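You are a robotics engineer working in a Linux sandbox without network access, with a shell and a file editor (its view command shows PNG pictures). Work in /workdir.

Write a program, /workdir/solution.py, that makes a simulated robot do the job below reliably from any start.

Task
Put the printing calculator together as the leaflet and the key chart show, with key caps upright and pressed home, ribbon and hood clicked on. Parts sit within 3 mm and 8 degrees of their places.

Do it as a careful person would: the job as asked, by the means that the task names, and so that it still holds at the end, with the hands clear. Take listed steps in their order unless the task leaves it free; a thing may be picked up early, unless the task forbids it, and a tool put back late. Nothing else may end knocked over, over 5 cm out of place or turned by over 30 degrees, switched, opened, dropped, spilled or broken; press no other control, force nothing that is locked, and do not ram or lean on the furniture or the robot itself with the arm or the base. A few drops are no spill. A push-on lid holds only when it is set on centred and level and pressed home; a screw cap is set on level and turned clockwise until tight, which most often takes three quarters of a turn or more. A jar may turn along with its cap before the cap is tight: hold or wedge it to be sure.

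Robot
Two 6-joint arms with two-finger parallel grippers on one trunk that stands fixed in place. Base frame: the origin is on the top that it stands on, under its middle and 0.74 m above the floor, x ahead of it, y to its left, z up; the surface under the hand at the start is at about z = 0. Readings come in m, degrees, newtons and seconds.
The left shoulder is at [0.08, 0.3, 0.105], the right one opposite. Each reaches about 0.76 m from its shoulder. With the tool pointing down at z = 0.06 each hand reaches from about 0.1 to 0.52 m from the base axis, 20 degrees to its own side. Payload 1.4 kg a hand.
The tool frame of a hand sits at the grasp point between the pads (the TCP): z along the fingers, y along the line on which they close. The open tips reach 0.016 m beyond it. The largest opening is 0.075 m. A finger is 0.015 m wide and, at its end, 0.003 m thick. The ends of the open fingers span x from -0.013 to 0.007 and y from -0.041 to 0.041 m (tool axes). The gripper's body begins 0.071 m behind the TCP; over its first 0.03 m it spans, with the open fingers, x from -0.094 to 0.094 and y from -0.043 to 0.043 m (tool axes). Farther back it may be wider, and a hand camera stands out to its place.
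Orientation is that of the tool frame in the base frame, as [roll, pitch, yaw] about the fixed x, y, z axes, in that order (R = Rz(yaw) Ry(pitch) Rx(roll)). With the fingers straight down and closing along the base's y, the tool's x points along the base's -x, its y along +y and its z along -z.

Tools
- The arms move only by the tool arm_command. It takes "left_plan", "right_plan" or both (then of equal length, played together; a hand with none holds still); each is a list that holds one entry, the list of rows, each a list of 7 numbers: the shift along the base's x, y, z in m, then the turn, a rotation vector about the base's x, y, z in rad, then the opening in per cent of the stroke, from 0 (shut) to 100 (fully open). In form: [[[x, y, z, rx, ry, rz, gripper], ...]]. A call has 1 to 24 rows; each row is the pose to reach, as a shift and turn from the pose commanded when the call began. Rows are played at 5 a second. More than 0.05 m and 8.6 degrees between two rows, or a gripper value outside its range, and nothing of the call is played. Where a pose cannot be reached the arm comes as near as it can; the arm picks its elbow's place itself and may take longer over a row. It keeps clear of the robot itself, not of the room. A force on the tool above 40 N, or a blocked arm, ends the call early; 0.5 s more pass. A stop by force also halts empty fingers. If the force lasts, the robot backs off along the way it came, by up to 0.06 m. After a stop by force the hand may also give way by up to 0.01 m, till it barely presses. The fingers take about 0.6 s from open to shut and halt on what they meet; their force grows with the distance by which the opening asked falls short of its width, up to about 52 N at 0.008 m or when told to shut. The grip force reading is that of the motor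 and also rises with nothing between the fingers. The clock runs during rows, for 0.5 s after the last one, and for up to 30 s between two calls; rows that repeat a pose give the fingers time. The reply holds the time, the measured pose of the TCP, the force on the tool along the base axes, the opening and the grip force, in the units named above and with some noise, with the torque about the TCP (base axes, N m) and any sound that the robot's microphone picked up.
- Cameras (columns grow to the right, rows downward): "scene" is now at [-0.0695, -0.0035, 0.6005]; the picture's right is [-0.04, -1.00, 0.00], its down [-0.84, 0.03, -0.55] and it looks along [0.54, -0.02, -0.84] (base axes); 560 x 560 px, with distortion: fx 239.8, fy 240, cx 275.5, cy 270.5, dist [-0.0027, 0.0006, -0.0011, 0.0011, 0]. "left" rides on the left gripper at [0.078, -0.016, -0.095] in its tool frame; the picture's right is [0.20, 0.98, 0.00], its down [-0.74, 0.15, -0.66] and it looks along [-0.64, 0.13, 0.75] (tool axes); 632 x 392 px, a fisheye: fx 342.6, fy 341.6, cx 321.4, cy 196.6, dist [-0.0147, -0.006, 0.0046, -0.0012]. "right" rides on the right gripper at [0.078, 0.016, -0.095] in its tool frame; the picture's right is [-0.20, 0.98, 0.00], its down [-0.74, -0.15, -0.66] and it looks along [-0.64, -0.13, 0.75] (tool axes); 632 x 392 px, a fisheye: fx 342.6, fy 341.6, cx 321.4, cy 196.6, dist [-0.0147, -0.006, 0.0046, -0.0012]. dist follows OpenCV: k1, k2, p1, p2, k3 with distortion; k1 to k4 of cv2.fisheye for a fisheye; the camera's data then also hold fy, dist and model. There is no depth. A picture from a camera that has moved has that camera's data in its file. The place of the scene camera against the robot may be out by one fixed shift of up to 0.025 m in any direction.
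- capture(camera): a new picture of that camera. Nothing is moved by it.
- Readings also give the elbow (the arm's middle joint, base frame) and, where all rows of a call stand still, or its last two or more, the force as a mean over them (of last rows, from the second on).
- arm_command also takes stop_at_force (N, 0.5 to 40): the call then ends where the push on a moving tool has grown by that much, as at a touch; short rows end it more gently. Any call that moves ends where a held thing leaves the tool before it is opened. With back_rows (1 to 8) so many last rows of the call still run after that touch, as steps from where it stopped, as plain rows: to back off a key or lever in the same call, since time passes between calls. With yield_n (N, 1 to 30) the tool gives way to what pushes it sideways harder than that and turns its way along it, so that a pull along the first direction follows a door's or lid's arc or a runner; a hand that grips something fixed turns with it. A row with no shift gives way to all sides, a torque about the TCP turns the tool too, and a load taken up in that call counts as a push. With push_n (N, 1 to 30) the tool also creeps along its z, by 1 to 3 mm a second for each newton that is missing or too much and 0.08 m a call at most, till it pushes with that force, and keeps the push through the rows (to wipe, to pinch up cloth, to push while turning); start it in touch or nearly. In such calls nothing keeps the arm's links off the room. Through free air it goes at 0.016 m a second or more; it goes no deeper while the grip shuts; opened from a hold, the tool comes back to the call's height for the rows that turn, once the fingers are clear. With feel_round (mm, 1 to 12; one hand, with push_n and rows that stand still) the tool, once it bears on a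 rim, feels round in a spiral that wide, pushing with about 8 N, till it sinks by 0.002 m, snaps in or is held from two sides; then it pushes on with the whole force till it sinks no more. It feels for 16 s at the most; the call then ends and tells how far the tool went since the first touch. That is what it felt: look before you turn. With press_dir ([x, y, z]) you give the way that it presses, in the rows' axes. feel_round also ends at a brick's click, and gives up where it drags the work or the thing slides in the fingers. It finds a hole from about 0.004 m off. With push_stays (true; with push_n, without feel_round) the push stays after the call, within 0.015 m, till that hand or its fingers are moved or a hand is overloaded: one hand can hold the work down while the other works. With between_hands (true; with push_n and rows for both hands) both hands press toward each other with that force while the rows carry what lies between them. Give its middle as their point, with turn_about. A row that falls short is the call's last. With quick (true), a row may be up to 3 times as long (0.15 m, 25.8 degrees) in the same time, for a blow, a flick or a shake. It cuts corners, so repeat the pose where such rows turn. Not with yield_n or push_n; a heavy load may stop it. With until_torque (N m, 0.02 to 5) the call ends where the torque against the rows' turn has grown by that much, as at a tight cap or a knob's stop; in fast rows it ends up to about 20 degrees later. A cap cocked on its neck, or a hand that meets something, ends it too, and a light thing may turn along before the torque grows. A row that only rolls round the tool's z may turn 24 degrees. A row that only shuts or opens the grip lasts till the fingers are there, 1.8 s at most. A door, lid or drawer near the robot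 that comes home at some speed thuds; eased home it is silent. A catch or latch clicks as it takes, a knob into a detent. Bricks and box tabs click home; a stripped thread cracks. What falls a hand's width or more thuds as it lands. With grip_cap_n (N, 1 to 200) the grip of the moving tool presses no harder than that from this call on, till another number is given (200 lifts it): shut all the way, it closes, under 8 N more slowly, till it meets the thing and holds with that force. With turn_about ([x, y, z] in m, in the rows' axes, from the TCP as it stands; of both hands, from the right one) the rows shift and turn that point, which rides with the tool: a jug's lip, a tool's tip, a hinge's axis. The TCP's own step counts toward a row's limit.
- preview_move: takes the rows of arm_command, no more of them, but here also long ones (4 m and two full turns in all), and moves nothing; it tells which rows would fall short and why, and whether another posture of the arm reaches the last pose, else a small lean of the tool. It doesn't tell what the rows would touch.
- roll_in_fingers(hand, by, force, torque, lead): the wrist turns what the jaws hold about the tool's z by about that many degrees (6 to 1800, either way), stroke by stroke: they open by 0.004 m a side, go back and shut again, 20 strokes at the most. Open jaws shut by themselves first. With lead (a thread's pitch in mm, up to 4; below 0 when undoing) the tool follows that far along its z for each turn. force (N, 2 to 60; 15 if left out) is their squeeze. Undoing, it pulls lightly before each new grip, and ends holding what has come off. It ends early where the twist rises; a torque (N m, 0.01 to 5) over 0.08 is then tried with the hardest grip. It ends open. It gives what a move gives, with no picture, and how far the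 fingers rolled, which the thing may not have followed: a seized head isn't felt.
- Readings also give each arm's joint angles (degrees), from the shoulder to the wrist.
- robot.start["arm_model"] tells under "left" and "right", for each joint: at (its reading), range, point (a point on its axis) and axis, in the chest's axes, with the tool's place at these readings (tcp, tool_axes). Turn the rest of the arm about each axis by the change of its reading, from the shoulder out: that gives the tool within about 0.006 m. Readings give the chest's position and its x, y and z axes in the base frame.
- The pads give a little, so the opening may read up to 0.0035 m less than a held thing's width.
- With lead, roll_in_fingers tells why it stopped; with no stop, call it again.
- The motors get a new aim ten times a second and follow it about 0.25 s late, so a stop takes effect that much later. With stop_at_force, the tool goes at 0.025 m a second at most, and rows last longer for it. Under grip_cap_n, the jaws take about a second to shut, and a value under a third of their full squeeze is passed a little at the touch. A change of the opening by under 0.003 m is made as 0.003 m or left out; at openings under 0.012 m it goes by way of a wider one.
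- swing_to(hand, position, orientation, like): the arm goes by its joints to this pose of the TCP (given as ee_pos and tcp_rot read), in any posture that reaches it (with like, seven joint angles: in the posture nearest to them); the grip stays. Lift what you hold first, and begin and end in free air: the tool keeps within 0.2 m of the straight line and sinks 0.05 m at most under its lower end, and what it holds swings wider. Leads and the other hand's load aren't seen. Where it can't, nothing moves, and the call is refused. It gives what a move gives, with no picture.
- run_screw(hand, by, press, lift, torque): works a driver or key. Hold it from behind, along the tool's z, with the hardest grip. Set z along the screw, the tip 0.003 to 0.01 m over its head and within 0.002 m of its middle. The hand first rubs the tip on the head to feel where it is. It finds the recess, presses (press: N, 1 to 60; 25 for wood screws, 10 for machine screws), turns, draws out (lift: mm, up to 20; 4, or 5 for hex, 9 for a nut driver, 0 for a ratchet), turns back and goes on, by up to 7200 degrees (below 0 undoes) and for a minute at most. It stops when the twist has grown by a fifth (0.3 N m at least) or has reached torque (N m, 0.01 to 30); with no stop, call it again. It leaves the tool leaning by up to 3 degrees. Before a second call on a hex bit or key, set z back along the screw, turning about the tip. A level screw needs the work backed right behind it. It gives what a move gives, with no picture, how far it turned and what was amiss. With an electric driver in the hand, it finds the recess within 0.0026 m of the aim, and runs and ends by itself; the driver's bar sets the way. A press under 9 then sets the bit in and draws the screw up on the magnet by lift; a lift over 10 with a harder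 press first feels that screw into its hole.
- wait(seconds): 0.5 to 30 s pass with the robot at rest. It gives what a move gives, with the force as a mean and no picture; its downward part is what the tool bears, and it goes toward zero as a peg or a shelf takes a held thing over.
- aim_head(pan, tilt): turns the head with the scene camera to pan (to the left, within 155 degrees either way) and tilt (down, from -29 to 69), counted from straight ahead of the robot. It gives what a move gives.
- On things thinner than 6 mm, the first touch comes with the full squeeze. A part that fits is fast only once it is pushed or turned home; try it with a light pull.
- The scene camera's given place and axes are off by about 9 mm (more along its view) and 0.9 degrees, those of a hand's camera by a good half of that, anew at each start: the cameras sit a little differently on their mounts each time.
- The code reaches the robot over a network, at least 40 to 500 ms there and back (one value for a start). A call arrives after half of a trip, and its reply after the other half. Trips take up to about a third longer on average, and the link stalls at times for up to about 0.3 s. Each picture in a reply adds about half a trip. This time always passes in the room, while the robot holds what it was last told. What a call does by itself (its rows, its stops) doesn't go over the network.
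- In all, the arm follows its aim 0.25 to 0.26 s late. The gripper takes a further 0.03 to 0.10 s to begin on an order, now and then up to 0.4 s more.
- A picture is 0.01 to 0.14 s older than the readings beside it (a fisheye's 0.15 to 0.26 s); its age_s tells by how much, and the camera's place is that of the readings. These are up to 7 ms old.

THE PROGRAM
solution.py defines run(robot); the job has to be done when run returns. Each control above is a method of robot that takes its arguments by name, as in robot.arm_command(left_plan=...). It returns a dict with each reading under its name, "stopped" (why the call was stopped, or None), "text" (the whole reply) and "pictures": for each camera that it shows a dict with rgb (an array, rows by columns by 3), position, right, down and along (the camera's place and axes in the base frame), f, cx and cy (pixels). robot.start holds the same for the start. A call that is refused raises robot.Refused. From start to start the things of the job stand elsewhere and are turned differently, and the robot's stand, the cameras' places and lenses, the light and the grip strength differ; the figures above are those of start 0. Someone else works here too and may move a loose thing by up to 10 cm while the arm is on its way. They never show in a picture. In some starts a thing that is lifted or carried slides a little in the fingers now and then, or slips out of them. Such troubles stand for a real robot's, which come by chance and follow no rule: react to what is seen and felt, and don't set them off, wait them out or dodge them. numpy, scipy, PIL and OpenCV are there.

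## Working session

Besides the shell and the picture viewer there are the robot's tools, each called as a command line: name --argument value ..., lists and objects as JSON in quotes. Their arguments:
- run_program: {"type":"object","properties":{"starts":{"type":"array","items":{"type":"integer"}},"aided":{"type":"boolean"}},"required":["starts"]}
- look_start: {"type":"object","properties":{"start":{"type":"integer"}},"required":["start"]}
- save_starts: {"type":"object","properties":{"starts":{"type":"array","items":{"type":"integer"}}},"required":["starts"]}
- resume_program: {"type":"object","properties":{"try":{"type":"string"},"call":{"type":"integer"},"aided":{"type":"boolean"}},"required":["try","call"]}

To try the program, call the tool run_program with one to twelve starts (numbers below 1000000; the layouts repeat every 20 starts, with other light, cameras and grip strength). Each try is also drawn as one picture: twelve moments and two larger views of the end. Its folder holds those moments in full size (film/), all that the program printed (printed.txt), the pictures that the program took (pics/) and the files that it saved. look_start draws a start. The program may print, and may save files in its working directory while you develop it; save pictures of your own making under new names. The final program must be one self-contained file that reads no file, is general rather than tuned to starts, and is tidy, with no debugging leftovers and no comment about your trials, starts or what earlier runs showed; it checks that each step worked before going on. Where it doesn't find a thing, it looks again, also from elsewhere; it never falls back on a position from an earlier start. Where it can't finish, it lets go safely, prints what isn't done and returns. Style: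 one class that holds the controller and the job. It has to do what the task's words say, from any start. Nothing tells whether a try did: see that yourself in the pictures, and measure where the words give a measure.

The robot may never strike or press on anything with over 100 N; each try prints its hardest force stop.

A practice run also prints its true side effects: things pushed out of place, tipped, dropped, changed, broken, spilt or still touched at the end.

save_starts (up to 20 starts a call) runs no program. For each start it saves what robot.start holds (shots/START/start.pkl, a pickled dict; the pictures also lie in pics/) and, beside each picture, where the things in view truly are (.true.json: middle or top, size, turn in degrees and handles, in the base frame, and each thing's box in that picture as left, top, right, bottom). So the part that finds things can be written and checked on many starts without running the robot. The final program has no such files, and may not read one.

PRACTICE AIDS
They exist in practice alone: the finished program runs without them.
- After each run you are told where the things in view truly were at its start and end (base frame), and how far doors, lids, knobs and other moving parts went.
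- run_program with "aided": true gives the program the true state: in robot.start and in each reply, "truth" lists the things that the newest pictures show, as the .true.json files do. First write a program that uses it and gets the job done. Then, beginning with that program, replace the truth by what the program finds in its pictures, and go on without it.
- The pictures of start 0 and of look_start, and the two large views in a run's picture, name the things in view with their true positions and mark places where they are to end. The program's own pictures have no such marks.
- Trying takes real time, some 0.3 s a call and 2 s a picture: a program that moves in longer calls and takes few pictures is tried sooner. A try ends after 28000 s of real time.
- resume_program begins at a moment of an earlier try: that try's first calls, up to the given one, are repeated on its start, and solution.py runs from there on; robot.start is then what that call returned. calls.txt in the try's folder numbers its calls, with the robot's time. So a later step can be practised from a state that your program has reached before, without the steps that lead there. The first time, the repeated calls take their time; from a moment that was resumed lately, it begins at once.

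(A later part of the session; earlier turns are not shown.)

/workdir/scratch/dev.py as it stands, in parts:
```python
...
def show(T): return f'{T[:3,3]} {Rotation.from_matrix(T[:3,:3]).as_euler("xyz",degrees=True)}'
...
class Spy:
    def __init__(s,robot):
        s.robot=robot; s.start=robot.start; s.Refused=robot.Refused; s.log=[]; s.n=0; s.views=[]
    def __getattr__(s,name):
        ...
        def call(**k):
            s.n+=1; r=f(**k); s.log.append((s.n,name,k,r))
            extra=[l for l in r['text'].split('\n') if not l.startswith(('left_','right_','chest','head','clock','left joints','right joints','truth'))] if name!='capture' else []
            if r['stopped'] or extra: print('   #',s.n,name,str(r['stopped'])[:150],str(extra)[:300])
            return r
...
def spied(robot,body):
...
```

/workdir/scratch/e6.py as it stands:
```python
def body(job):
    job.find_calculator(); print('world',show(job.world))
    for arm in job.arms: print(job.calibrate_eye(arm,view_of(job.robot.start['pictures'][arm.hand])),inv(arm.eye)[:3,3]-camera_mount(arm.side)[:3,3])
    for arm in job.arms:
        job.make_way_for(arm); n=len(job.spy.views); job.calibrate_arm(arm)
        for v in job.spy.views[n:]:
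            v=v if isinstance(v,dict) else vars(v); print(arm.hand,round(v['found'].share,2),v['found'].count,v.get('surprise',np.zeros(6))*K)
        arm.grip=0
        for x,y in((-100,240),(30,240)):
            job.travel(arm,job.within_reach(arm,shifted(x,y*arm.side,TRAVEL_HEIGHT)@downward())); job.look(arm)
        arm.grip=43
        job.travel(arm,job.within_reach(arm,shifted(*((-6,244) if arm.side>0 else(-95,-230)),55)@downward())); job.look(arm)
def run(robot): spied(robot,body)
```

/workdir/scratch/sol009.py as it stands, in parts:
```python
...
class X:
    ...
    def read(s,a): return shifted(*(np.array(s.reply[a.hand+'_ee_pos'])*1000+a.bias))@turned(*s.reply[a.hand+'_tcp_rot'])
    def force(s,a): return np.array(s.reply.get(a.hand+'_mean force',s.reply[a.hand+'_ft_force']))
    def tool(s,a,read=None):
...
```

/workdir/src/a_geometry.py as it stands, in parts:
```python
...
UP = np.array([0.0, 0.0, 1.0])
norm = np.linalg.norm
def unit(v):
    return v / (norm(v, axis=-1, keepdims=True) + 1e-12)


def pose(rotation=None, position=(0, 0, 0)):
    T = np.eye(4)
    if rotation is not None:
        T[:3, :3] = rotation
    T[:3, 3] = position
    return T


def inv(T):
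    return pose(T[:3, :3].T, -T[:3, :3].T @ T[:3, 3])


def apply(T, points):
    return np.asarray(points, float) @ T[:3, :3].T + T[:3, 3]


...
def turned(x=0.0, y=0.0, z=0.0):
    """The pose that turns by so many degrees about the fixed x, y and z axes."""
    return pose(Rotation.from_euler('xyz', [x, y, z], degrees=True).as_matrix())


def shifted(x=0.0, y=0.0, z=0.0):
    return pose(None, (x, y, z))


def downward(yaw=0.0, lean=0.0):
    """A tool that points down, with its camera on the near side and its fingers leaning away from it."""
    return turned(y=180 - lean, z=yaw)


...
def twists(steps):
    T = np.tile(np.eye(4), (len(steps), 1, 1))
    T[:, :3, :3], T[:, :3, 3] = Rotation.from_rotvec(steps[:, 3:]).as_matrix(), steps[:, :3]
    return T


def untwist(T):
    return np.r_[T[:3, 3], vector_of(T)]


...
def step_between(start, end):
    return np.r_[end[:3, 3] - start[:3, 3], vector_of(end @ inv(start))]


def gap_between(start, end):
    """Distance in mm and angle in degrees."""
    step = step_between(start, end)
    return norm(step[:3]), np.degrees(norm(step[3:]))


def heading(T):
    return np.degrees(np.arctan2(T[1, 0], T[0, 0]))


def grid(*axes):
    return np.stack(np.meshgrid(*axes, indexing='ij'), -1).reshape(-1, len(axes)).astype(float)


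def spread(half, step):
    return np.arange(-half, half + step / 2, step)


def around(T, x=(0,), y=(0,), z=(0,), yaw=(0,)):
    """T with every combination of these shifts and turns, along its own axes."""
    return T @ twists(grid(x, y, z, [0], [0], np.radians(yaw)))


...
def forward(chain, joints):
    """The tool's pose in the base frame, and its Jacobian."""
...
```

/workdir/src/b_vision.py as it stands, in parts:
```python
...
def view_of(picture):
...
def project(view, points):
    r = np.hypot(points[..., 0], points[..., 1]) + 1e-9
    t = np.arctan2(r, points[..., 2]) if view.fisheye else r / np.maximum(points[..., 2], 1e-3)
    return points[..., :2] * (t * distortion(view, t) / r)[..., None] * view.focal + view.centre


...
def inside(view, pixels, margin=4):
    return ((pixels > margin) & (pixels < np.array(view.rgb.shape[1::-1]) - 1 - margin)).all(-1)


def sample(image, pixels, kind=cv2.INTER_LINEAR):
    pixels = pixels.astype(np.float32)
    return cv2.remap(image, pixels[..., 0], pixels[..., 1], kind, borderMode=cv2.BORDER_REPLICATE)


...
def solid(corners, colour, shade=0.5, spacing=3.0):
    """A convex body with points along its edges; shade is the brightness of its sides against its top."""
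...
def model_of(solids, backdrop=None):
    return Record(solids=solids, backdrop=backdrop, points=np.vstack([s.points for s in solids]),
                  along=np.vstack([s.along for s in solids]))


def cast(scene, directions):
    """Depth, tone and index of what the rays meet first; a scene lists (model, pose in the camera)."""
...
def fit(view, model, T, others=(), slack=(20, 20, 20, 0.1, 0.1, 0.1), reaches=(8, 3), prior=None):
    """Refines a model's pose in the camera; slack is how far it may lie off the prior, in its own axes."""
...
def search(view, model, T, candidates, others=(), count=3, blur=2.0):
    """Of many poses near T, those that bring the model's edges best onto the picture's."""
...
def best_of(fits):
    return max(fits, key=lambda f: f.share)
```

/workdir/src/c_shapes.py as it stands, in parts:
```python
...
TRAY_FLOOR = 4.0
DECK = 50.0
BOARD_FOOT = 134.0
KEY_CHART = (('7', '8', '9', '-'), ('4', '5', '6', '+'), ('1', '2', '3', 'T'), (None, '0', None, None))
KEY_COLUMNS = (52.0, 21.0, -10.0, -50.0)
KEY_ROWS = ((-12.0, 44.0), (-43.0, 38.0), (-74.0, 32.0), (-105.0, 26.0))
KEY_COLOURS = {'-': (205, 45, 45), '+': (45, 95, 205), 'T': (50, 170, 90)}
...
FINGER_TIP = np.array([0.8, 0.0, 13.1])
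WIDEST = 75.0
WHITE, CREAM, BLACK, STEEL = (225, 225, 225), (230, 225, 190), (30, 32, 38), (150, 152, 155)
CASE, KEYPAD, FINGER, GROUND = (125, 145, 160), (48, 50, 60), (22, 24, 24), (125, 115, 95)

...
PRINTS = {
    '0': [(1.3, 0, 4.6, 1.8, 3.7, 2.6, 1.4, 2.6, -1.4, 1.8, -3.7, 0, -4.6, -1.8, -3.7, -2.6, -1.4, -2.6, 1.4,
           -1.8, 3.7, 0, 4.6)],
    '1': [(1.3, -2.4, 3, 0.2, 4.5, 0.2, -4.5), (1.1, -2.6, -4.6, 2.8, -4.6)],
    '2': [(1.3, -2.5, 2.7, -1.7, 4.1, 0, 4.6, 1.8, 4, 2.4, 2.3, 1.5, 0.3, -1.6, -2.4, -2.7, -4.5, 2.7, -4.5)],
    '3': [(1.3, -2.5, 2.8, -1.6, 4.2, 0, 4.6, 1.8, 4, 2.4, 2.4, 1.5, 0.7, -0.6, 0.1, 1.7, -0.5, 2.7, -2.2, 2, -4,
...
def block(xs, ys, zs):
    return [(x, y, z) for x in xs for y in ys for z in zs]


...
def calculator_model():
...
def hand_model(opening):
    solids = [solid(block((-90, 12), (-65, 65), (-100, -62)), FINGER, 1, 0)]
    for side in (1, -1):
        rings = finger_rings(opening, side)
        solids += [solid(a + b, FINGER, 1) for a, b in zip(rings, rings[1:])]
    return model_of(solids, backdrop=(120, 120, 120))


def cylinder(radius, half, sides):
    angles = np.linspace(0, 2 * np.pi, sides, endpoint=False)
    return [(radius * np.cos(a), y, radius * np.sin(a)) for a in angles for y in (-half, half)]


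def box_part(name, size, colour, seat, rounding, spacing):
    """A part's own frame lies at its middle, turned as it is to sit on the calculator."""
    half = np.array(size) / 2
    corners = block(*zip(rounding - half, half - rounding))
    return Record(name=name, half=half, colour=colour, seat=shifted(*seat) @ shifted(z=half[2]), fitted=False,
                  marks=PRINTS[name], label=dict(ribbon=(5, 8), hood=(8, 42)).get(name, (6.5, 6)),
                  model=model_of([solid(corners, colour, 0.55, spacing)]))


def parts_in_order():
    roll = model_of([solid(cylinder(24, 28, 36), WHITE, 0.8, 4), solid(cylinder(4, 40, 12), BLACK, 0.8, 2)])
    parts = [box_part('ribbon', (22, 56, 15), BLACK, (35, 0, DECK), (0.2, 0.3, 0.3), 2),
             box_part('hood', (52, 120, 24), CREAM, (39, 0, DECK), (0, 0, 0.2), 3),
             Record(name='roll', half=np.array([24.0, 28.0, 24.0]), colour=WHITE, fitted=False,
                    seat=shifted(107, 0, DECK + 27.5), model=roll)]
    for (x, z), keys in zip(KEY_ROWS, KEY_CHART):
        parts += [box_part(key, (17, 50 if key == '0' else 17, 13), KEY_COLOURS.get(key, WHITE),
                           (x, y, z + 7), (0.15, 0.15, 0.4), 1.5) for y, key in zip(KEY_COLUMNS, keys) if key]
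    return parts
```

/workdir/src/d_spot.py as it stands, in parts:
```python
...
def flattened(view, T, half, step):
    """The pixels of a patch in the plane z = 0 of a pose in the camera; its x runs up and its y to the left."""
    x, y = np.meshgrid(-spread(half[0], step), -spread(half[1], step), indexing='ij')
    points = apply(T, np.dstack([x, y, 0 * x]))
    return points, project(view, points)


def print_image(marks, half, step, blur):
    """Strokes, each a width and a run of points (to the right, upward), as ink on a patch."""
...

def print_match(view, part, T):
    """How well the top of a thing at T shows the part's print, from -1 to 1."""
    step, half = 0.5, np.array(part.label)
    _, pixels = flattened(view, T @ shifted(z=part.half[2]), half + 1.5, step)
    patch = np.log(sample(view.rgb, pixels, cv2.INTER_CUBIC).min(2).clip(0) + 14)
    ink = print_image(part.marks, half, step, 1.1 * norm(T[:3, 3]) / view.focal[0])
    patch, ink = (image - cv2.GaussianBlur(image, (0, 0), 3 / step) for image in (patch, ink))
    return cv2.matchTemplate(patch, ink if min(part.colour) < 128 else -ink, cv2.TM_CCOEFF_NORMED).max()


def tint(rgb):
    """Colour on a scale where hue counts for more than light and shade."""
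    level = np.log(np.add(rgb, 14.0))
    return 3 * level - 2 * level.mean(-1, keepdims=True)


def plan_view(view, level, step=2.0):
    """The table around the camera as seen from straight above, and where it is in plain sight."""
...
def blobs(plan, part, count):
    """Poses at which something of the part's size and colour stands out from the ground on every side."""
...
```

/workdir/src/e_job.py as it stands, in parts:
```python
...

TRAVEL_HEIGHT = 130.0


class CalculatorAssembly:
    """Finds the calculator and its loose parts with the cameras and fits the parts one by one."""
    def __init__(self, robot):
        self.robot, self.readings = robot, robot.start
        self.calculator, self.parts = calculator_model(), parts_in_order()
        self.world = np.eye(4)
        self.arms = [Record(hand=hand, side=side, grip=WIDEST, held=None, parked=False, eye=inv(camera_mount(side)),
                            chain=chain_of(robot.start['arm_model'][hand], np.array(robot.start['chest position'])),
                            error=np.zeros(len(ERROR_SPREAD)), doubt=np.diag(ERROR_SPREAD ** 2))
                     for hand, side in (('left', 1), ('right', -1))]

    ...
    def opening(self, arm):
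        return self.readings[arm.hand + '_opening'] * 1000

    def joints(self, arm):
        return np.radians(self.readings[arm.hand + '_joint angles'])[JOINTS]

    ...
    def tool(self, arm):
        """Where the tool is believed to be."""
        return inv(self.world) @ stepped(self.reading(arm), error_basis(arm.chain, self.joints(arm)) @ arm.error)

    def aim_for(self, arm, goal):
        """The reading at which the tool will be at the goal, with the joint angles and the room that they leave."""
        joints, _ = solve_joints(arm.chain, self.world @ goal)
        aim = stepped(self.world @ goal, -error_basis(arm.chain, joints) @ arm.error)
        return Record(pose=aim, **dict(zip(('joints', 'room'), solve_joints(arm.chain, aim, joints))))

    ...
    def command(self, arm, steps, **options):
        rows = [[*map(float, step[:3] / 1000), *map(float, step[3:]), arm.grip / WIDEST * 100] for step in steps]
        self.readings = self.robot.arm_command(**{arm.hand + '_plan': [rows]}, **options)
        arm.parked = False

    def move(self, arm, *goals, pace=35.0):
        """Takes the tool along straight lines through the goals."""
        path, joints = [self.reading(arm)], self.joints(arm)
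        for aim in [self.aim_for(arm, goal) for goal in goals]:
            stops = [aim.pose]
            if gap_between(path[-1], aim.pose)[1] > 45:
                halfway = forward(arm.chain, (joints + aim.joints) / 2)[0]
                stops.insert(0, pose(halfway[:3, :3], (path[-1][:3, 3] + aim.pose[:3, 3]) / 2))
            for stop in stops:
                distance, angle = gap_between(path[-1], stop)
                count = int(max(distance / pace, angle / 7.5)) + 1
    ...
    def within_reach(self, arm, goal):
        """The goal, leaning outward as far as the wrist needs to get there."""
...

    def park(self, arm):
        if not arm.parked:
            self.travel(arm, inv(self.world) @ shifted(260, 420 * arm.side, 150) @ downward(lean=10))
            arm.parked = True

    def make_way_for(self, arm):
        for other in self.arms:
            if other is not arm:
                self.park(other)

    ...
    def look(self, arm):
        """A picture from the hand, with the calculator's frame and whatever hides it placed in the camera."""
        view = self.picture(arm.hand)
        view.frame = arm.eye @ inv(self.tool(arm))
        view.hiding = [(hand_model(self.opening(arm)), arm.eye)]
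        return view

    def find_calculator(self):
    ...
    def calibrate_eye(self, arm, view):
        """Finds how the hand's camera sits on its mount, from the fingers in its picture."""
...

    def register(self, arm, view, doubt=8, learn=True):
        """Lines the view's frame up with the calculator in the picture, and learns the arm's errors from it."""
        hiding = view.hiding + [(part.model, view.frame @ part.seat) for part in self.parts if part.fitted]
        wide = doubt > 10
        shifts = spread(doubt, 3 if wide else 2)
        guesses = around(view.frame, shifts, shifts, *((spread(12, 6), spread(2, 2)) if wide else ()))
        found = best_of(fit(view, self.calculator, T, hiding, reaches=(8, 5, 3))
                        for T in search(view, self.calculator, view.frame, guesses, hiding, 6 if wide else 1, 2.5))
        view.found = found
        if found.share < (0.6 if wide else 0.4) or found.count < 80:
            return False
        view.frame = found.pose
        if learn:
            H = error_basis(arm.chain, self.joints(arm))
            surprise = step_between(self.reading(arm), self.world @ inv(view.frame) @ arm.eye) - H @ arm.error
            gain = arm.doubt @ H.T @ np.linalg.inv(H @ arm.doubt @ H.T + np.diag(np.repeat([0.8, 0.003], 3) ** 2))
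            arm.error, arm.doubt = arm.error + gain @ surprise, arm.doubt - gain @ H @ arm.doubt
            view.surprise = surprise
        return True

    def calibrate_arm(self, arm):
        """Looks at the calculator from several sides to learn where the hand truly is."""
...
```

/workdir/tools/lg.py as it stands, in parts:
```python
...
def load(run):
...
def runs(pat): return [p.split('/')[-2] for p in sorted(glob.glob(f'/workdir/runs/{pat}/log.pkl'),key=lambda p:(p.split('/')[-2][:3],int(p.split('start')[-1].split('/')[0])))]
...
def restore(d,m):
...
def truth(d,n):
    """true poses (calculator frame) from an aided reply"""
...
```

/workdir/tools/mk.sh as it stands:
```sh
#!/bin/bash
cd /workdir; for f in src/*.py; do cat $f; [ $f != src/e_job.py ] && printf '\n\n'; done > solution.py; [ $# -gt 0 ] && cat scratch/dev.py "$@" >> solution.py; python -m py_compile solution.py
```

```bash
cd /workdir && python - <<'E'
s=open('/workdir/src/d_spot.py').read()
a=s.index('def print_match'); b=s.index('def tint')
s=s[:a]+'''def print_matches(view, T, parts):
    """For each part, how well the top of a thing at T shows its print, and the turn at which it does."""
    step, half = 0.5, np.array(parts[0].label)
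    turns = (0, 90, 180, 270) if parts[0].half[0] == parts[0].half[1] else (0, 180)
    patches = [sample(view.rgb, flattened(view, T @ turned(z=turn) @ shifted(z=parts[0].half[2]), half + 1.5, step)[1])
               for turn in turns]
    patches = [fine_detail(np.log(patch.min(2) + 14), 3 / step) for patch in patches]
    matches = {}
    for part in parts:
        ink = fine_detail(print_image(part.marks, half, step, 1.1 * norm(T[:3, 3]) / view.focal[0]), 3 / step)
        ink *= 1 if min(part.colour) < 128 else -1
        matches[part.name] = max((cv2.matchTemplate(patch, ink, cv2.TM_CCOEFF_NORMED).max(), turn)
                                 for patch, turn in zip(patches, turns))
    return matches


def fine_detail(image, size):
    return image - cv2.GaussianBlur(image, (0, 0), size)


'''+s[b:]+'''

def outline_near(view, part, guess, doubt, yaws=(0,)):
    """Fits the part's outline to something that rests within doubt of a guess."""
    shifts = spread(doubt, doubt / 7)
    fits = []
    for T in around(view.frame @ guess, yaw=yaws):
        start = search(view, part.model, T, around(T, shifts, shifts, yaw=spread(12, 6)), view.hiding, 1, 1.5)[0]
        fits.append(fit(view, part.model, start, view.hiding, (10, 10, 1, 0.003, 0.003, 0.2), (4, 3)))
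    return best_of(fits)


def sightings_in(view, parts):
    """Everything in a picture that has the outline and colour of one of the parts, and what its print reads as."""
    plan, kinds, sightings = plan_view(view, TRAY_FLOOR + 10), {}, []
    for part in parts:
        kinds.setdefault((*part.half, *part.colour), []).append(part)
    for kind in kinds.values():
        part = kind[0]
        for guess in blobs(plan, part, len(kind) + 3):
            guess[2, 3] = TRAY_FLOOR + part.half[2]
            yaws = (-30, 0, 30) if part.half[0] == part.half[1] else (0,)
            found = outline_near(view, part, guess, 8 + 0.3 * part.half.max(), yaws)
            if found.share > 0.3 and found.count > 10:
                sightings.append(Record(pose=inv(view.frame) @ found.pose, found=found, kind=kind,
                                        matches=print_matches(view, found.pose, kind) if part.marks else {}))
    return sightings
'''
open('/workdir/src/d_spot.py','w').write(s)
s=open('/workdir/src/c_shapes.py').read()
s=s.replace("colour=WHITE, fitted=False,","colour=WHITE, fitted=False, marks=None,").replace("(22, 56, 15), BLACK,","(22, 56, 15), INKY,").replace("CASE, KEYPAD, FINGER, GROUND","INKY = (90, 32, 38)\nCASE, KEYPAD, FINGER, GROUND")
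open('/workdir/src/c_shapes.py','w').write(s)
E
tools/mk.sh scratch/e6.py; cat > scratch/d2.py <<'E'
import sys; sys.path.insert(0,'/workdir/tools')
from lg import *
from multiprocessing import Pool
parts={p.name:p for p in parts_in_order()}; calc=calculator_model()
def one(r):
    d=load(r); out=[]
    for j in(3,4,5,9,10,11):
        m=d['views'][j]; v=restore(d,m); v.hiding.append((calc,v.frame)); tr=truth(d,m['n']); t0=time.process_time()
        S=sightings_in(v,list(parts.values())); dt=time.process_time()-t0; got=set()
        for s in S:
            names=[p.name for p in s.kind]; hit=[n for n in names if n in tr and norm((tr[n]-s.pose)[:2,3])<11]
            best=max(s.matches,key=s.matches.get) if s.matches else names[0]; sc,turn=s.matches.get(best,(1,0)); second=sorted([x[0] for x in s.matches.values()]+[0,0])[-2]
            sym={'+':90,'-':180,'0':180,'hood':180,'roll':180}.get(best,360); got|=set(hit)
            out.append((r,j,hit[0] if hit else None,best,sc,second,s.found.share,s.found.count,((heading(s.pose)+turn-heading(tr[hit[0]])+sym/2)%sym-sym/2) if hit else 0,(s.pose-tr[hit[0]])[:3,3] if hit else s.pose[:3,3],norm(s.found.pose[:3,3]),dt))
        for name,T in tr.items():
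            p=parts[name]; P=apply(v.frame@T,block(*zip(-p.half,p.half)))
            if name not in got and inside(v,project(v,P)).all() and (cast(v.hiding,unit(P))[2]<0).all() and norm(P[0])<340: print('MISSED',r,j,name)
    return out
if __name__=='__main__':
    O=sum(Pool(2).map(one,runs('010*')),[]); pickle.dump(O,open('scratch/d2.pkl','wb')); print('time',np.mean([o[-1] for o in O]))
    P=lambda a:np.percentile(a,[0,5,50,95,100])
    for k in('123456789','+','-','T','0',['ribbon'],['hood'],['roll']):
        T=[o for o in O if o[2] and o[2] in k]; F=[o for o in O if not o[2] and o[3] in k]
        print(k,len(T),'match',P([o[4] for o in T]),'margin',P([o[4]-o[5] for o in T]),'share',P([o[6] for o in T]),'count',P([o[7] for o in T]),'z',P([o[9][2] for o in T]))
        if F: print('   false',len(F),'match',P([o[4] for o in F]),'share',P([o[6] for o in F]),'count',P([o[7] for o in F]))
    for o in O:
        if o[2] and(o[2]!=o[3] or abs(o[8])>8): print('WRONG',*[round(float(x),2) if isinstance(x,(float,np.floating)) else x for x in o[:-1]])
E
OMP_NUM_THREADS=1 python scratch/d2.py
```

```text
MISSED 010_start2 3 1
MISSED 010_start4 10 hood
time 2.5689762139864607
123456789 239 match [0.29 0.76 0.91 0.95 0.97] margin [0.   0.02 0.15 0.29 0.33] share [0.55 0.68 0.89 0.98 1.  ] count [17. 39. 66. 79. 88.] z [-1.33 -0.81 -0.12  0.22  0.35]
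   false 290 match [-0.01  0.05  0.4   0.63  0.78] share [0.3  0.31 0.36 0.91 1.  ] count [14.   18.45 26.   69.   90.  ]
+ 24 match [0.91 0.92 0.95 0.98 0.98] margin [0.91 0.92 0.95 0.98 0.98] share [0.57 0.58 0.87 1.   1.  ] count [28.  43.3 63.5 86.3 90. ] z [-0.6  -0.43 -0.17  0.17  0.3 ]
   false 243 match [-0.34 -0.28 -0.06  0.46  0.59] share [0.3  0.37 0.82 0.96 0.99] count [11. 23. 62. 78. 84.]
- 24 match [0.88 0.89 0.93 0.97 0.98] margin [0.88 0.89 0.93 0.97 0.98] share [0.84 0.87 0.94 0.99 1.  ] count [41. 68. 75. 79. 80.] z [-1.05 -0.98 -0.04  0.19  0.2 ]
   false 162 match [-0.03  0.09  0.29  0.5   0.6 ] share [0.3  0.31 0.39 0.61 0.73] count [13.   22.05 29.   44.95 51.  ]
T 19 match [0.3  0.36 0.93 0.96 0.96] margin [0.3  0.36 0.93 0.96 0.96] share [0.69 0.7  0.87 0.97 1.  ] count [11.  15.5 64.  74.2 76. ] z [-0.2  -0.17 -0.06  0.01  0.06]
   false 234 match [0.01 0.05 0.25 0.52 0.7 ] share [0.3  0.33 0.69 0.97 1.  ] count [11.   19.   49.5  76.35 90.  ]
0 12 match [0.89 0.89 0.91 0.95 0.95] margin [0.89 0.89 0.91 0.95 0.95] share [0.64 0.67 0.83 0.96 0.98] count [ 69.    81.65 100.   119.85 127.  ] z [-0.8  -0.76 -0.27  0.33  0.34]
   false 94 match [-0.24 -0.02  0.22  0.45  0.54] share [0.3  0.31 0.42 0.57 0.74] count [33.   39.65 57.5  86.35 95.  ]
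['ribbon'] 11 match [0.85 0.88 0.93 0.93 0.93] margin [0.85 0.88 0.93 0.93 0.93] share [0.98 0.99 1.   1.   1.  ] count [ 87.   99.5 121.  128.5 129. ] z [0.2  0.22 0.6  0.93 0.97]
   false 51 match [0.03 0.15 0.32 0.64 0.71] share [0.3  0.31 0.39 0.57 0.61] count [21.  25.  41.  77.5 84. ]
['hood'] 12 match [0.21 0.55 0.95 0.97 0.97] margin [0.21 0.55 0.95 0.97 0.97] share [0.93 0.94 0.97 0.99 0.99] count [ 65.   111.75 157.5  161.45 162.  ] z [-1.84 -1.75 -1.07 -0.35  0.28]
   false 91 match [-0.12 -0.04  0.03  0.49  0.56] share [0.3  0.31 0.38 0.65 0.78] count [ 18.   23.5  50.  101.  104. ]
['roll'] 17 match [1. 1. 1. 1. 1.] margin [1. 1. 1. 1. 1.] share [0.48 0.54 0.91 0.94 0.94] count [ 25.   26.6  90.   99.2 100. ] z [-0.17 -0.01  0.3   0.93  1.02]
   false 28 match [1. 1. 1. 1. 1.] share [0.3  0.3  0.35 0.45 1.  ] count [11.   12.35 24.5  44.65 45.  ]
WRONG 010_start1 5 T T 0.3 0 0.92 11 81.9 [-1.06  2.89 -0.  ] 141.3
WRONG 010_start2 5 4 9 0.54 0.54 1.0 17 90.52 [-0.06  1.09 -0.11] 141.19
WRONG 010_start3 5 3 4 0.65 0.63 0.9 54 0.5 [-5.5   6.94 -0.32] 192.44
WRONG 010_start4 9 8 4 0.53 0.48 0.55 39 -1.95 [ 1.42 -3.77 -0.  ] 235.42
WRONG 010_start4 9 2 4 0.51 0.51 0.63 45 -178.44 [ 1.32 -2.46 -0.15] 241.25
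WRONG 010_start5 5 3 8 0.67 0.66 0.92 57 -0.8 [-1.24  0.91  0.04] 222.62
WRONG 010_start6 5 5 2 0.29 0.26 0.96 48 -178.87 [-3.22  5.32  0.01] 218.95
WRONG 010_start8 3 3 4 0.82 0.82 0.97 72 2.03 [-4.52  3.4  -0.03] 331.13
WRONG 010_start10 3 9 4 0.89 0.88 0.94 73 -178.16 [0.13 2.37 0.17] 304.09
WRONG 010_start10 3 5 4 0.39 0.39 0.96 44 -176.81 [ 1.2   2.85 -0.01] 344.72
WRONG 010_start12 3 3 4 0.75 0.64 0.96 76 2.51 [-4.91  5.2   0.02] 323.72
WRONG 010_start12 3 9 8 0.86 0.85 0.94 73 4.26 [-2.94  4.43  0.14] 296.47
```

```bash
cd /workdir && cat > scratch/d3.py <<'E'
import sys; sys.path.insert(0,'/workdir/tools')
from lg import *
import solution as S
parts={p.name:p for p in parts_in_order()}; white=[parts[k] for k in '123456789']
data=[]
for r in runs('010*'):
    d=load(r)
    for j in(3,4,5,9,10,11):
        m=d['views'][j]; v=restore(d,m)
        for name,T in truth(d,m['n']).items():
            p=parts[name]; P=apply(v.frame@T,block(*zip(-p.half,p.half)))
            if name in list('123456789')+['ribbon'] and inside(v,project(v,P)).all() and (cast(v.hiding,unit(P))[2]<0).all() and norm(P[0])<340:
                f=outline_near(v,p,T,10); data.append((r,j,name,v,f.pose))
def matches(view,T,kind,blur,hp,log,pad=1.5,half=None):
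    step,half=.5,np.array(half or kind[0].label); turns=(0,90,180,270) if len(kind)>1 else (0,180)
    pa=[sample(view.rgb,flattened(view,T@turned(z=t)@shifted(z=kind[0].half[2]),half+pad,step)[1],cv2.INTER_CUBIC).clip(0) for t in turns]
    pa=[fine_detail(np.log(p.mean(2)+14) if log else p.mean(2),hp/step) for p in pa]; out={}
    for p in kind:
        ink=fine_detail(print_image(p.marks,half,step,blur*norm(T[:3,3])/view.focal[0]),hp/step)*(1 if min(p.colour)<128 else -1)
        for q,t in zip(pa,turns): out[p.name,t]=cv2.matchTemplate(q,ink,cv2.TM_CCOEFF_NORMED).max()
    return out
P=lambda a:np.percentile(a,[0,5,25,50])
for blur,hp,log in((1.1,3,1),(1.1,1.5,1),(1.1,1,1),(1.4,1.5,1),(1.4,1,1),(.9,1.5,1),(1.3,1.5,0),(1.7,1,1)):
    R=[]
    for r,j,name,v,T in data:
        o=matches(v,T,white if name!='ribbon' else [parts[name]],blur,hp,log); t=o.pop((name,0)); R.append((name=='ribbon',norm(T[:3,3]),t,t-max(o.values())))
    R=np.array(R); near=R[(R[:,0]==0)&(R[:,1]<205)]; far=R[(R[:,0]==0)&(R[:,1]>=205)]; rb=R[R[:,0]==1]
    print(blur,hp,log,'near',len(near),P(near[:,2]),P(near[:,3]),'far',P(far[:,2]),P(far[:,3]),(far[:,3]<0).sum(),'ribbon',P(rb[:,2]),P(rb[:,3]))
E
python scratch/d3.py
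```

```text
1.1 3 1 near 71 [0.76 0.84 0.88 0.91] [0.05 0.06 0.08 0.12] far [0.38 0.78 0.88 0.9 ] [-0.1   0.03  0.06  0.11] 3 ribbon [0.85 0.87 0.91 0.92] [0.06 0.06 0.08 0.08]
1.1 1.5 1 near 71 [0.7  0.81 0.85 0.88] [0.06 0.09 0.11 0.15] far [0.39 0.7  0.83 0.87] [-0.1   0.04  0.1   0.16] 3 ribbon [0.7  0.73 0.81 0.82] [0.12 0.14 0.18 0.18]
1.1 1 1 near 71 [0.64 0.75 0.82 0.87] [0.06 0.08 0.11 0.14] far [0.38 0.63 0.8  0.85] [-0.12  0.02  0.11  0.15] 5 ribbon [0.59 0.63 0.73 0.75] [0.13 0.16 0.23 0.24]
1.4 1.5 1 near 71 [0.68 0.79 0.83 0.86] [0.05 0.08 0.1  0.14] far [0.33 0.67 0.79 0.84] [-0.05  0.04  0.09  0.15] 3 ribbon [0.74 0.76 0.81 0.83] [0.11 0.12 0.15 0.15]
1.4 1 1 near 71 [0.62 0.73 0.8  0.84] [0.04 0.07 0.1  0.13] far [0.35 0.62 0.77 0.81] [-0.05  0.04  0.1   0.14] 3 ribbon [0.66 0.68 0.74 0.78] [0.14 0.16 0.21 0.21]
0.9 1.5 1 near 71 [0.71 0.81 0.86 0.89] [0.06 0.09 0.11 0.15] far [0.41 0.68 0.82 0.87] [-0.14  0.02  0.09  0.16] 7 ribbon [0.65 0.68 0.77 0.79] [0.12 0.13 0.19 0.19]
1.3 1.5 0 near 71 [0.71 0.83 0.88 0.91] [0.04 0.07 0.1  0.16] far [0.35 0.72 0.85 0.89] [-0.06  0.05  0.09  0.16] 3 ribbon [0.79 0.79 0.81 0.85] [0.14 0.15 0.17 0.18]
1.7 1 1 near 71 [0.59 0.7  0.76 0.79] [0.04 0.07 0.09 0.12] far [0.27 0.56 0.68 0.74] [-0.04  0.03  0.08  0.13] 4 ribbon [0.67 0.67 0.69 0.74] [0.12 0.13 0.15 0.16]
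```

```bash
cd /workdir && python - <<'E'
s=open('src/d_spot.py').read()
s=s.replace("fine_detail(np.log(patch.min(2) + 14), 3 / step)","fine_detail(np.log(patch.mean(2) + 14), 1.6 / step)").replace("view.focal[0]), 3 / step)","view.focal[0]), 1.6 / step)")
s=s[:s.index('def sightings_in')]+'''def sightings_in(view, parts):
    """Everything in a picture that has the outline and colour of one of the parts, and what its print reads as."""
    plan, kinds, sightings = plan_view(view, TRAY_FLOOR + 10), {}, []
    for part in parts:
        kinds.setdefault((*part.half, *part.colour), []).append(part)
    for kind in kinds.values():
        part = kind[0]
        for guess in blobs(plan, part, len(kind) + 3):
            guess[2, 3] = TRAY_FLOOR + part.half[2]
            yaws = (-30, 0, 30) if part.half[0] == part.half[1] else (0,)
            found = outline_near(view, part, guess, 8 + 0.3 * part.half.max(), yaws)
            if found.share > 0.5 and found.count > 30:
                matches = print_matches(view, found.pose, kind) if part.marks else {part.name: (found.share, 0)}
                sightings.append(Record(pose=inv(view.frame) @ found.pose, shape=part, matches=matches,
                                        best=max(matches.values())[0], distance=norm(found.pose[:3, 3])))
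    return distinct(sorted(sightings, key=lambda s: -s.best))


def distinct(sightings):
    """Of sightings at one spot, the first."""
    kept = []
    for new in sightings:
        if all(gap_between(new.pose, old.pose)[0] > old.shape.half[:2].min() + 4 for old in kept):
            kept.append(new)
    return kept
'''
open('src/d_spot.py','w').write(s)

s=open('src/c_shapes.py').read()
s=s[:s.index('def box_part')]+'''def room_model():
    """What the hand has to stay off: the trays' floor, and the boards that lean behind the calculator."""
    board = [(x, y, z) for x, z in ((BOARD_FOOT, 0), (BOARD_FOOT + 230, 400), (900, 0)) for y in (-900, 900)]
    floor = block((-900, 900), (-900, 900), (-50, TRAY_FLOOR))
    return model_of([solid(corners, GROUND, spacing=0) for corners in (board, floor)])


def hand_points(opening):
    """Points on the fingers and under the gripper's body, in the tool frame."""
    return np.vstack([hand_model(opening).points, grid(spread(94, 11.75), spread(60, 15), [-71]),
                      grid(spread(48, 12) - 40, spread(60, 15), [-62])])


def clearance(points, scene):
    """How far the points stay from the bodies of a scene, which lists (model, pose)."""
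    return min((apply(inv(T), points) @ body.planes[:, :3].T + body.planes[:, 3]).max(1).min()
               for model, T in scene for body in model.solids)


def part_of(name, size, colour, foot, symmetry, model=None, **handling):
    """A part's own frame lies at its middle, turned as it is to sit on the calculator.

    tips: how far above its underside the fingers end; entry: how far above its seat it stands when it
    misses its mount; hover: a height at which it touches nothing; press: the arm's travel that clicks it on.
    """
    half = np.array(size) / 2
    model = model or model_of([solid(block(*zip(0.2 - half, half - 0.2)), colour, 0.55, min(size) / 8.5)])
    return Record(name=name, half=half, colour=colour, seat=shifted(*foot) @ shifted(z=half[2]), symmetry=symmetry,
                  model=model, marks=PRINTS.get(name), fitted=False, **handling)


def parts_in_order():
    roll = model_of([solid(cylinder(24, 28, 36), WHITE, 0.8, 4), solid(cylinder(4, 40, 12), BLACK, 0.8, 2)])
    parts = [part_of('ribbon', (22, 56, 15), INKY, (35, 0, DECK), 360,
                     label=(5, 8), squeeze=200, tips=6, entry=6.3, hover=17, press=34),
             part_of('hood', (52, 120, 24), CREAM, (39, 0, DECK), 180,
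                     label=(8, 42), squeeze=200, tips=10, entry=7.5, hover=23, press=34),
             part_of('roll', (48, 56, 48), WHITE, (107, 0, DECK + 3.8), 180, roll,
                     squeeze=30, tips=17, entry=15, hover=23, press=0)]
    for (x, z), keys in zip(KEY_ROWS, KEY_CHART):
        parts += [part_of(key, (17, 50 if key == '0' else 17, 13), KEY_COLOURS.get(key, WHITE), (x, y, z + 7),
                          {'+': 90, '-': 180, '0': 180}.get(key, 360),
                          label=(6.5, 6), squeeze=200, tips=4, entry=6, hover=13, press=20)
                  for y, key in zip(KEY_COLUMNS, keys) if key]
    return parts


def grasp_on(part, yaw, lean):
    """The tool in the part's frame, with the pads on the part's upright axis."""
    lowest = 5 * np.cos(np.radians(lean)) + 6.2 * abs(np.sin(np.radians(lean)))
    return shifted(z=lowest + part.tips - part.half[2]) @ downward(yaw, lean) @ shifted(*(5 * UP - FINGER_TIP))
'''
open('src/c_shapes.py','w').write(s)

s=open('src/e_job.py').read()
s=s.replace("        self.world = np.eye(4)\n","        self.world, self.sightings = np.eye(4), []\n")
s=s.replace('''        arm.parked = False

    def move''','''        arm.parked = False
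        if arm.held and self.opening(arm) < arm.held.width - 5:
            name, arm.held = arm.held.part.name, None
            raise RuntimeError(f'{name} is not between the fingers')
        if self.readings['stopped']:
            raise RuntimeError(self.readings['stopped'])

    def set_grip(self, arm, opening, squeeze=200):
        arm.grip = min(opening, WIDEST)
        self.command(arm, [np.zeros(6)] * 4, grip_cap_n=squeeze)

    def move''')
s=s.replace('''    def park(self, arm):''','''    def rise(self, arm, height):
        self.move(arm, shifted(z=height) @ self.tool(arm), pace=12)

    def creep(self, arm, step, lift):
        """A small exact step: it goes by way of a lift, where a fading wiggle takes the stiction out of the joints."""
        wiggle = forward(arm.chain, self.joints(arm))[1] @ np.radians([1.2, 0, 0, 0, 1.5, 1.5])
        top = np.r_[step[:2], max(step[2], 0) + lift, step[3:]]
        steps = [np.r_[0, 0, 0.7 * top[2], 0, 0, 0]]
        steps += [top + wiggle * share for share in (1, 1, -0.8, -0.8, 0.6, 0.6, -0.4, -0.4, 0.25, 0.25, -0.12)]
        self.command(arm, steps + [step + (top - step) * share for share in np.linspace(0.9, 0, 11) ** 1.3] + [step])

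    def park(self, arm):''')
s=s.replace('''    def register(self, arm, view, doubt=8, learn=True):
        """Lines the view's frame up with the calculator in the picture, and learns the arm's errors from it."""
        hiding = view.hiding + [(part.model, view.frame @ part.seat) for part in self.parts if part.fitted]
''','''    def on_calculator(self, frame):
        return [(part.model, frame @ part.seat) for part in self.parts if part.fitted]

    def register(self, arm, view, doubt=8, learn=True):
        """Lines the view's frame up with the calculator in the picture, and learns the arm's errors from it."""
        hiding = view.hiding + self.on_calculator(view.frame)
''')
s+='''
    # ------------------------------------------------------------ finding the parts

    def scan(self, arm):
        """Notes the loose parts that the hand sees, and returns these sightings."""
        view = self.look(arm)
        view.hiding += [(self.calculator, view.frame), *self.on_calculator(view.frame)]
        fresh = view.fresh = sightings_in(view, [part for part in self.parts if not part.fitted])
        self.sightings = distinct(sorted(fresh + self.sightings, key=lambda s: s.distance - 150 * (s in fresh)))
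        return fresh

    def survey(self, places, part=None):
        """Scans the table from above these places, or only till the part is seen."""
        for x, y in places:
            arm = self.arms[0 if y > 0 else 1]
            goal = self.within_reach(arm, shifted(x, y, TRAVEL_HEIGHT) @ downward())
            if goal is not None and not (part and self.likeliest(part)):
                self.make_way_for(arm)
                arm.grip = 0
                self.travel(arm, goal)
                self.scan(arm)

    def likeliest(self, part):
        """The sighting that may best be the part, if any may."""
        def odds(s):
            return 4 * s.matches[part.name][0] - 3 * s.best
        return max((s for s in self.sightings if part.name in s.matches and odds(s) > 0.3), key=odds, default=None)

    def upright(self, part, sighting):
        """The part's pose in a sighting; of the turns that look alike, the one next to its turn on the calculator."""
        yaw = heading(sighting.pose) + sighting.matches[part.name][1]
        return shifted(*sighting.pose[:3, 3]) @ turned(z=(yaw + 45) % part.symmetry - 45)

    # ------------------------------------------------------------ picking up

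    def plan_grasp(self, part, source):
        """The arm and the grasp that suit best both where the part lies and its seat."""
        scene = [(room_model(), np.eye(4)), (self.calculator, np.eye(4)), *self.on_calculator(np.eye(4))]
        scene += [(s.shape.model, s.pose) for s in self.sightings if s.best > 0.7]
        plans = []
        for yaw, lean in grid([0, 90, -90, 180], [0, 10, 20, 30]):
            width, grasp = 2 * part.half[0 if yaw % 180 else 1], grasp_on(part, yaw, lean)
            if width > WIDEST - 15:
                continue
            free = min(clearance(apply(T @ grasp, hand_points(min(width + spare, WIDEST))), scene)
                       for T, spare in ((source, 24), (part.seat, 9)))
            for arm in self.arms:
                room = min(self.aim_for(arm, shifted(z=z) @ T @ grasp).room for T in (source, part.seat) for z in (0, 22))
                merit = min(room, 7) + 3 * min(free, 3.5) - 0.15 * lean - 0.03 * abs(yaw) + 2 * (arm.side * source[1, 3] > 0)
                if room > 0 and free > -1:
                    plans.append(Record(part=part, arm=arm, grasp=grasp, width=width, merit=merit, info=(yaw,lean,room,free)))
        return max(plans, key=lambda plan: plan.merit, default=None)

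    def approach(self, part):
        """Brings an open hand above the part and makes sure, from close by, that it is the right one."""
        hover = None
        for _ in range(12):
            self.survey(NEAR_PLACES + FAR_PLACES, part)
            sighting = self.likeliest(part)
            if sighting is None:
                break
            source = self.upright(part, sighting)
            plan = self.plan_grasp(part, source)
            if plan is None:
                self.sightings.remove(sighting)
                continue
            goal = shifted(z=30 + part.half[2]) @ source @ plan.grasp
            self.make_way_for(plan.arm)
            plan.arm.grip = min(plan.width + 24, WIDEST)
            self.travel(plan.arm, goal)
            self.sightings.remove(sighting)
            for seen in self.scan(plan.arm):
                if seen.matches.get(part.name, [0])[0] == seen.best > 0.65:
                    distance, angle = gap_between(source, self.upright(part, seen))
                    if distance < 25 and angle < 15:
                        return plan, self.upright(part, seen)
        raise RuntimeError(f'{part.name} is not to be found within reach')

    def pick_up(self, part):
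        hold, source = self.approach(part)
        arm = hold.arm
        self.move(arm, shifted(z=2 * part.half[2] + 4) @ source @ hold.grasp, pace=12)
        for _ in range(3):
            self.move(arm, source @ hold.grasp, pace=8)
            view = self.look(arm)
            found = view.found = outline_near(view, part, source, 7)
            if found.share < 0.45:
                raise RuntimeError(f'{part.name} does not lie between the fingers')
            source = inv(view.frame) @ found.pose
            miss = untwist(inv(self.tool(arm)) @ source @ hold.grasp)
            if (np.abs(miss) < [2, 5, 1.8, 1, 1, 0.1]).all():
                break
        hold.in_hand, hold.depth = inv(self.tool(arm)) @ source, 0.0
        hold.in_hand[1, 3] = 0
        self.set_grip(arm, 0, part.squeeze)
        arm.held = hold
        self.sightings = [s for s in self.sightings if gap_between(s.pose, source)[0] > 12]
        if self.opening(arm) > hold.width + 2:
            raise RuntimeError(f'{part.name} is askew between the fingers')
        self.rise(arm, 30)
        return arm

    # ------------------------------------------------------------ putting on

    def watch(self, arm, learn=False):
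        """The held part's pose as the hand's camera sees it against the calculator, and the tool's."""
        hold, view = arm.held, self.look(arm)
        expected = arm.eye @ hold.in_hand
        guesses = arm.eye @ twists(grid(spread(9, 1), [0], spread(3, 3), [0], [0], [0])) @ hold.in_hand
        found = view.part = best_of(fit(view, hold.part.model, T, view.hiding, (2, 1, 2, 0.03, 0.03, 0.03), (4, 3))
                        for T in [expected] + search(view, hold.part.model, expected, guesses, view.hiding, 1, 1.5))
        hold.in_hand = inv(arm.eye) @ found.pose
        view.hiding.append((hold.part.model, found.pose))
        if found.share < 0.35 or not self.register(arm, view, learn=learn):
            raise RuntimeError(f'{hold.part.name} and its seat are not both to be seen')
        camera = inv(view.frame)
        sight = unit((camera @ found.pose - camera)[:3, 3])
        view.seen = Record(part=shifted(*hold.depth * sight) @ camera @ found.pose, tool=camera @ arm.eye, sight=sight)
        return view.seen

    def set_on(self, arm, part):
        """Lines the part up over its mount and lowers it gently; where it lands on the mount's rim, it tries again."""
        hold = arm.held
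        self.travel(arm, shifted(z=part.hover + 22) @ part.seat @ inv(hold.in_hand))
        seen, lowered = self.watch(arm, learn=True), False
        for attempt in range(16):
            if lowered:
                height = seen.part[2, 3] - part.seat[2, 3]
                if height < 0.6 * part.entry and self.press_home(arm, part):
                    return
                farther = np.clip((part.entry - height) / seen.sight[2], -6, 6)
                hold.depth += farther
                seen.part = shifted(*farther * seen.sight) @ seen.part
            miss = norm((seen.part - part.seat)[:2, 3])
            was_lowered, lowered = lowered, attempt > 0 and (lowered or miss < 2)
            step = step_between(seen.tool, shifted(z=-5 if lowered else part.hover) @ part.seat @ inv(seen.part) @ seen.tool)
            if was_lowered:
                step[2] = 0
            step[[0, 1, 3, 4, 5]] *= 1 if miss > 3 else 0.8
            self.creep(arm, step, part.hover + 14 if was_lowered else 10)
            seen = self.watch(arm)
        raise RuntimeError(f'{part.name} does not go onto its mount')

    def press_home(self, arm, part):
        """Presses till the part clicks, and eases off again; the soft arm turns travel into force."""
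        down = np.array([0, 0, -1.0, 0, 0, 0])
        for travel in (part.press, 1.6 * part.press) if part.press else ():
            self.command(arm, [down * travel * share for share in (0.2, 0.4, 0.6, 0.8, 1, 1, 1, 1, 1, 0.6, 0.3, 0, 0)])
            if 'snap' in self.readings['text']:
                break
        else:
            if part.press:
                return False
        self.command(arm, [-4 * down] * 3)
        return True

    def let_go(self, arm):
        hold, arm.held = arm.held, None
        self.set_grip(arm, hold.width + 9)
        self.rise(arm, 35)

    def sits_right(self, arm, part):
        view = self.look(arm)
        self.register(arm, view)
        found = view.part = fit(view, part.model, view.frame @ part.seat, view.hiding, (3, 3, 1, 0.1, 0.1, 0.1), (6, 3))
        distance, angle = gap_between(part.seat, inv(view.frame) @ found.pose)
        return found.share > 0.45 and distance < 3 and angle < 8

    def install(self, part):
        for _ in range(4):
            try:
                arm = self.pick_up(part)
                self.set_on(arm, part)
                self.let_go(arm)
                part.fitted = self.sits_right(arm, part) or True
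                return
            except RuntimeError as trouble:
                print('setback:', trouble)
                for arm in self.arms:
                    if arm.held:
                        raise
        raise RuntimeError(f'{part.name} could not be fitted')

    def assemble(self):
        self.find_calculator()
        for arm in self.arms:
            self.calibrate_eye(arm, view_of(self.robot.start['pictures'][arm.hand]))
            self.make_way_for(arm)
            self.calibrate_arm(arm)
            self.survey([place for place in NEAR_PLACES if place[1] * arm.side > 0])
        for part in self.parts:
            self.install(part)
        for arm in self.arms:
            self.park(arm)
'''
s=s.replace("TRAVEL_HEIGHT = 130.0\n","""TRAVEL_HEIGHT = 130.0
NEAR_PLACES = [(x, side * 240) for side in (1, -1) for x in (-100, 30)]
FAR_PLACES = [(x, side * y) for side in (1, -1) for y in (140, 360) for x in (30, -80, -190)]
""")
s=s.replace("key=lambda s: s.distance - 150 * (s in fresh)))","key=lambda s: s.distance - 150 * any(s is f for f in fresh)))").replace("self.sightings.remove(sighting)","self.sightings = [s for s in self.sightings if s is not sighting]")
open('src/e_job.py','w').write(s)
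E
cat > scratch/e7.py <<'E'
import sys
def body(job):
    notes=open('notes.txt','w'); spy=job.spy; out=sys.stdout
    def note(*a): print(spy.n,*a,file=notes,flush=True)
    spy.note=note
    def wrap(name,after):
        f=getattr(job,name)
        def g(*a,**k):
            r=f(*a,**k); after(r,*a); return r
        setattr(job,name,g)
    V=lambda:spy.views[-1]
    wrap('plan_grasp',lambda r,p,s:note('== plan',p.name,r and (r.arm.hand,np.array(r.info)),show(s)))
    wrap('scan',lambda r,a:note('scan',[(max(s.matches,key=s.matches.get),round(float(s.best),2)) for s in r]))
    wrap('pick_up',lambda a,p:note('picked',round(V().found.share,2),show(a.held.in_hand),round(job.opening(a),1)))
    wrap('watch',lambda r,a:note('  off',step_between(a.held.part.seat,r.part)*K,'inhand',a.held.in_hand[:3,3],'depth',round(a.held.depth,1),'shares',round(V().part.share,2),round(V().found.share,2),V().found.count,'F',job.readings[a.hand+'_ft_force']))
    wrap('press_home',lambda r,a,p:note('  pressed',r,'F',job.readings[a.hand+'_ft_force']))
    wrap('sits_right',lambda r,a,p:note('sits',p.name,r,step_between(p.seat,inv(V().frame)@V().part.pose)*K,round(V().part.share,2),round(V().found.share,2),V().found.count))
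    try: job.assemble()
    except Exception as e: print('FAILED',repr(e)); note(traceback.format_exc())
    print('fitted',' '.join(p.name for p in job.parts if p.fitted))
def run(robot): spied(robot,body)
E
python - <<'E'
s=open('/workdir/scratch/dev.py').read()
s=s.replace("s.views=[]","s.views=[]; s.note=print").replace("print('   #',s.n,name,","s.note('   #',name,")
open('/workdir/scratch/dev.py','w').write(s)
E
tools/mk.sh scratch/e7.py
```

```text
(no output)
```

run_program --starts '[1]' --aided true

```text
start 1: the program ran to its end; ended at 1605 s after 622 calls; force stops 0; side effects: none; picture: runs/011_start1/film.png
truly, at the start (base frame, m): paper roll middle [0.34, -0.235, 0.028], turned -90.0 degrees; zero key cap middle [0.242, 0.18, 0.011], turned -98.0 degrees; one key cap middle [0.36, 0.18, 0.011], turned -91.0 degrees; two key cap middle [0.255, -0.22, 0.011], turned 6.0 degrees; three key cap middle [0.42, 0.12, 0.011], turned -94.0 degrees; four key cap middle [0.3, 0.18, 0.011], turned -177.0 degrees; five key cap middle [0.42, 0.24, 0.011], turned -97.0 degrees; six key cap middle [0.255, -0.34, 0.011], turned -90.0 degrees; seven key cap middle [0.36, 0.12, 0.011], turned 7.0 degrees; eight key cap middle [0.255, -0.28, 0.011], turned -93.0 degrees; nine key cap middle [0.36, 0.24, 0.011], turned -176.0 degrees; total key cap middle [0.3, 0.12, 0.011], turned -96.0 degrees; plus key cap middle [0.42, 0.18, 0.011], turned -89.0 degrees; minus key cap middle [0.3, 0.24, 0.011], turned 8.0 degrees; ribbon cassette middle [0.34, -0.335, 0.012], turned -90.0 degrees; printer hood middle [0.423, -0.28, 0.016], turned -90.0 degrees
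truly, at the end (base frame, m): paper roll middle [0.34, -0.235, 0.028], turned -90.0 degrees; zero key cap middle [0.242, 0.18, 0.011], turned -98.0 degrees; one key cap middle [0.36, 0.18, 0.011], turned -91.0 degrees; two key cap middle [0.255, -0.22, 0.011], turned 6.0 degrees; three key cap middle [0.42, 0.12, 0.011], turned -94.0 degrees; four key cap middle [0.3, 0.18, 0.011], turned -177.0 degrees; five key cap middle [0.42, 0.24, 0.011], turned -97.0 degrees; six key cap middle [0.255, -0.34, 0.011], turned -90.0 degrees; seven key cap middle [0.36, 0.12, 0.011], turned 7.0 degrees; eight key cap middle [0.255, -0.28, 0.011], turned -93.0 degrees; nine key cap middle [0.36, 0.24, 0.011], turned -176.0 degrees; total key cap middle [0.3, 0.12, 0.011], turned -96.0 degrees; plus key cap middle [0.42, 0.18, 0.011], turned -89.0 degrees; minus key cap middle [0.3, 0.24, 0.011], turned 8.0 degrees; ribbon cassette middle [0.34, -0.335, 0.012], turned -90.0 degrees; printer hood middle [0.423, -0.28, 0.016], turned -90.0 degrees
setback: ribbon is not to be found within reach
setback: ribbon is not to be found within reach
setback: ribbon is not to be found within reach
setback: ribbon is not to be found within reach
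FAILED RuntimeError('ribbon could not be fitted')
fitted 
calls 622 pictures 261 cpu 667 clock 1605.1
```

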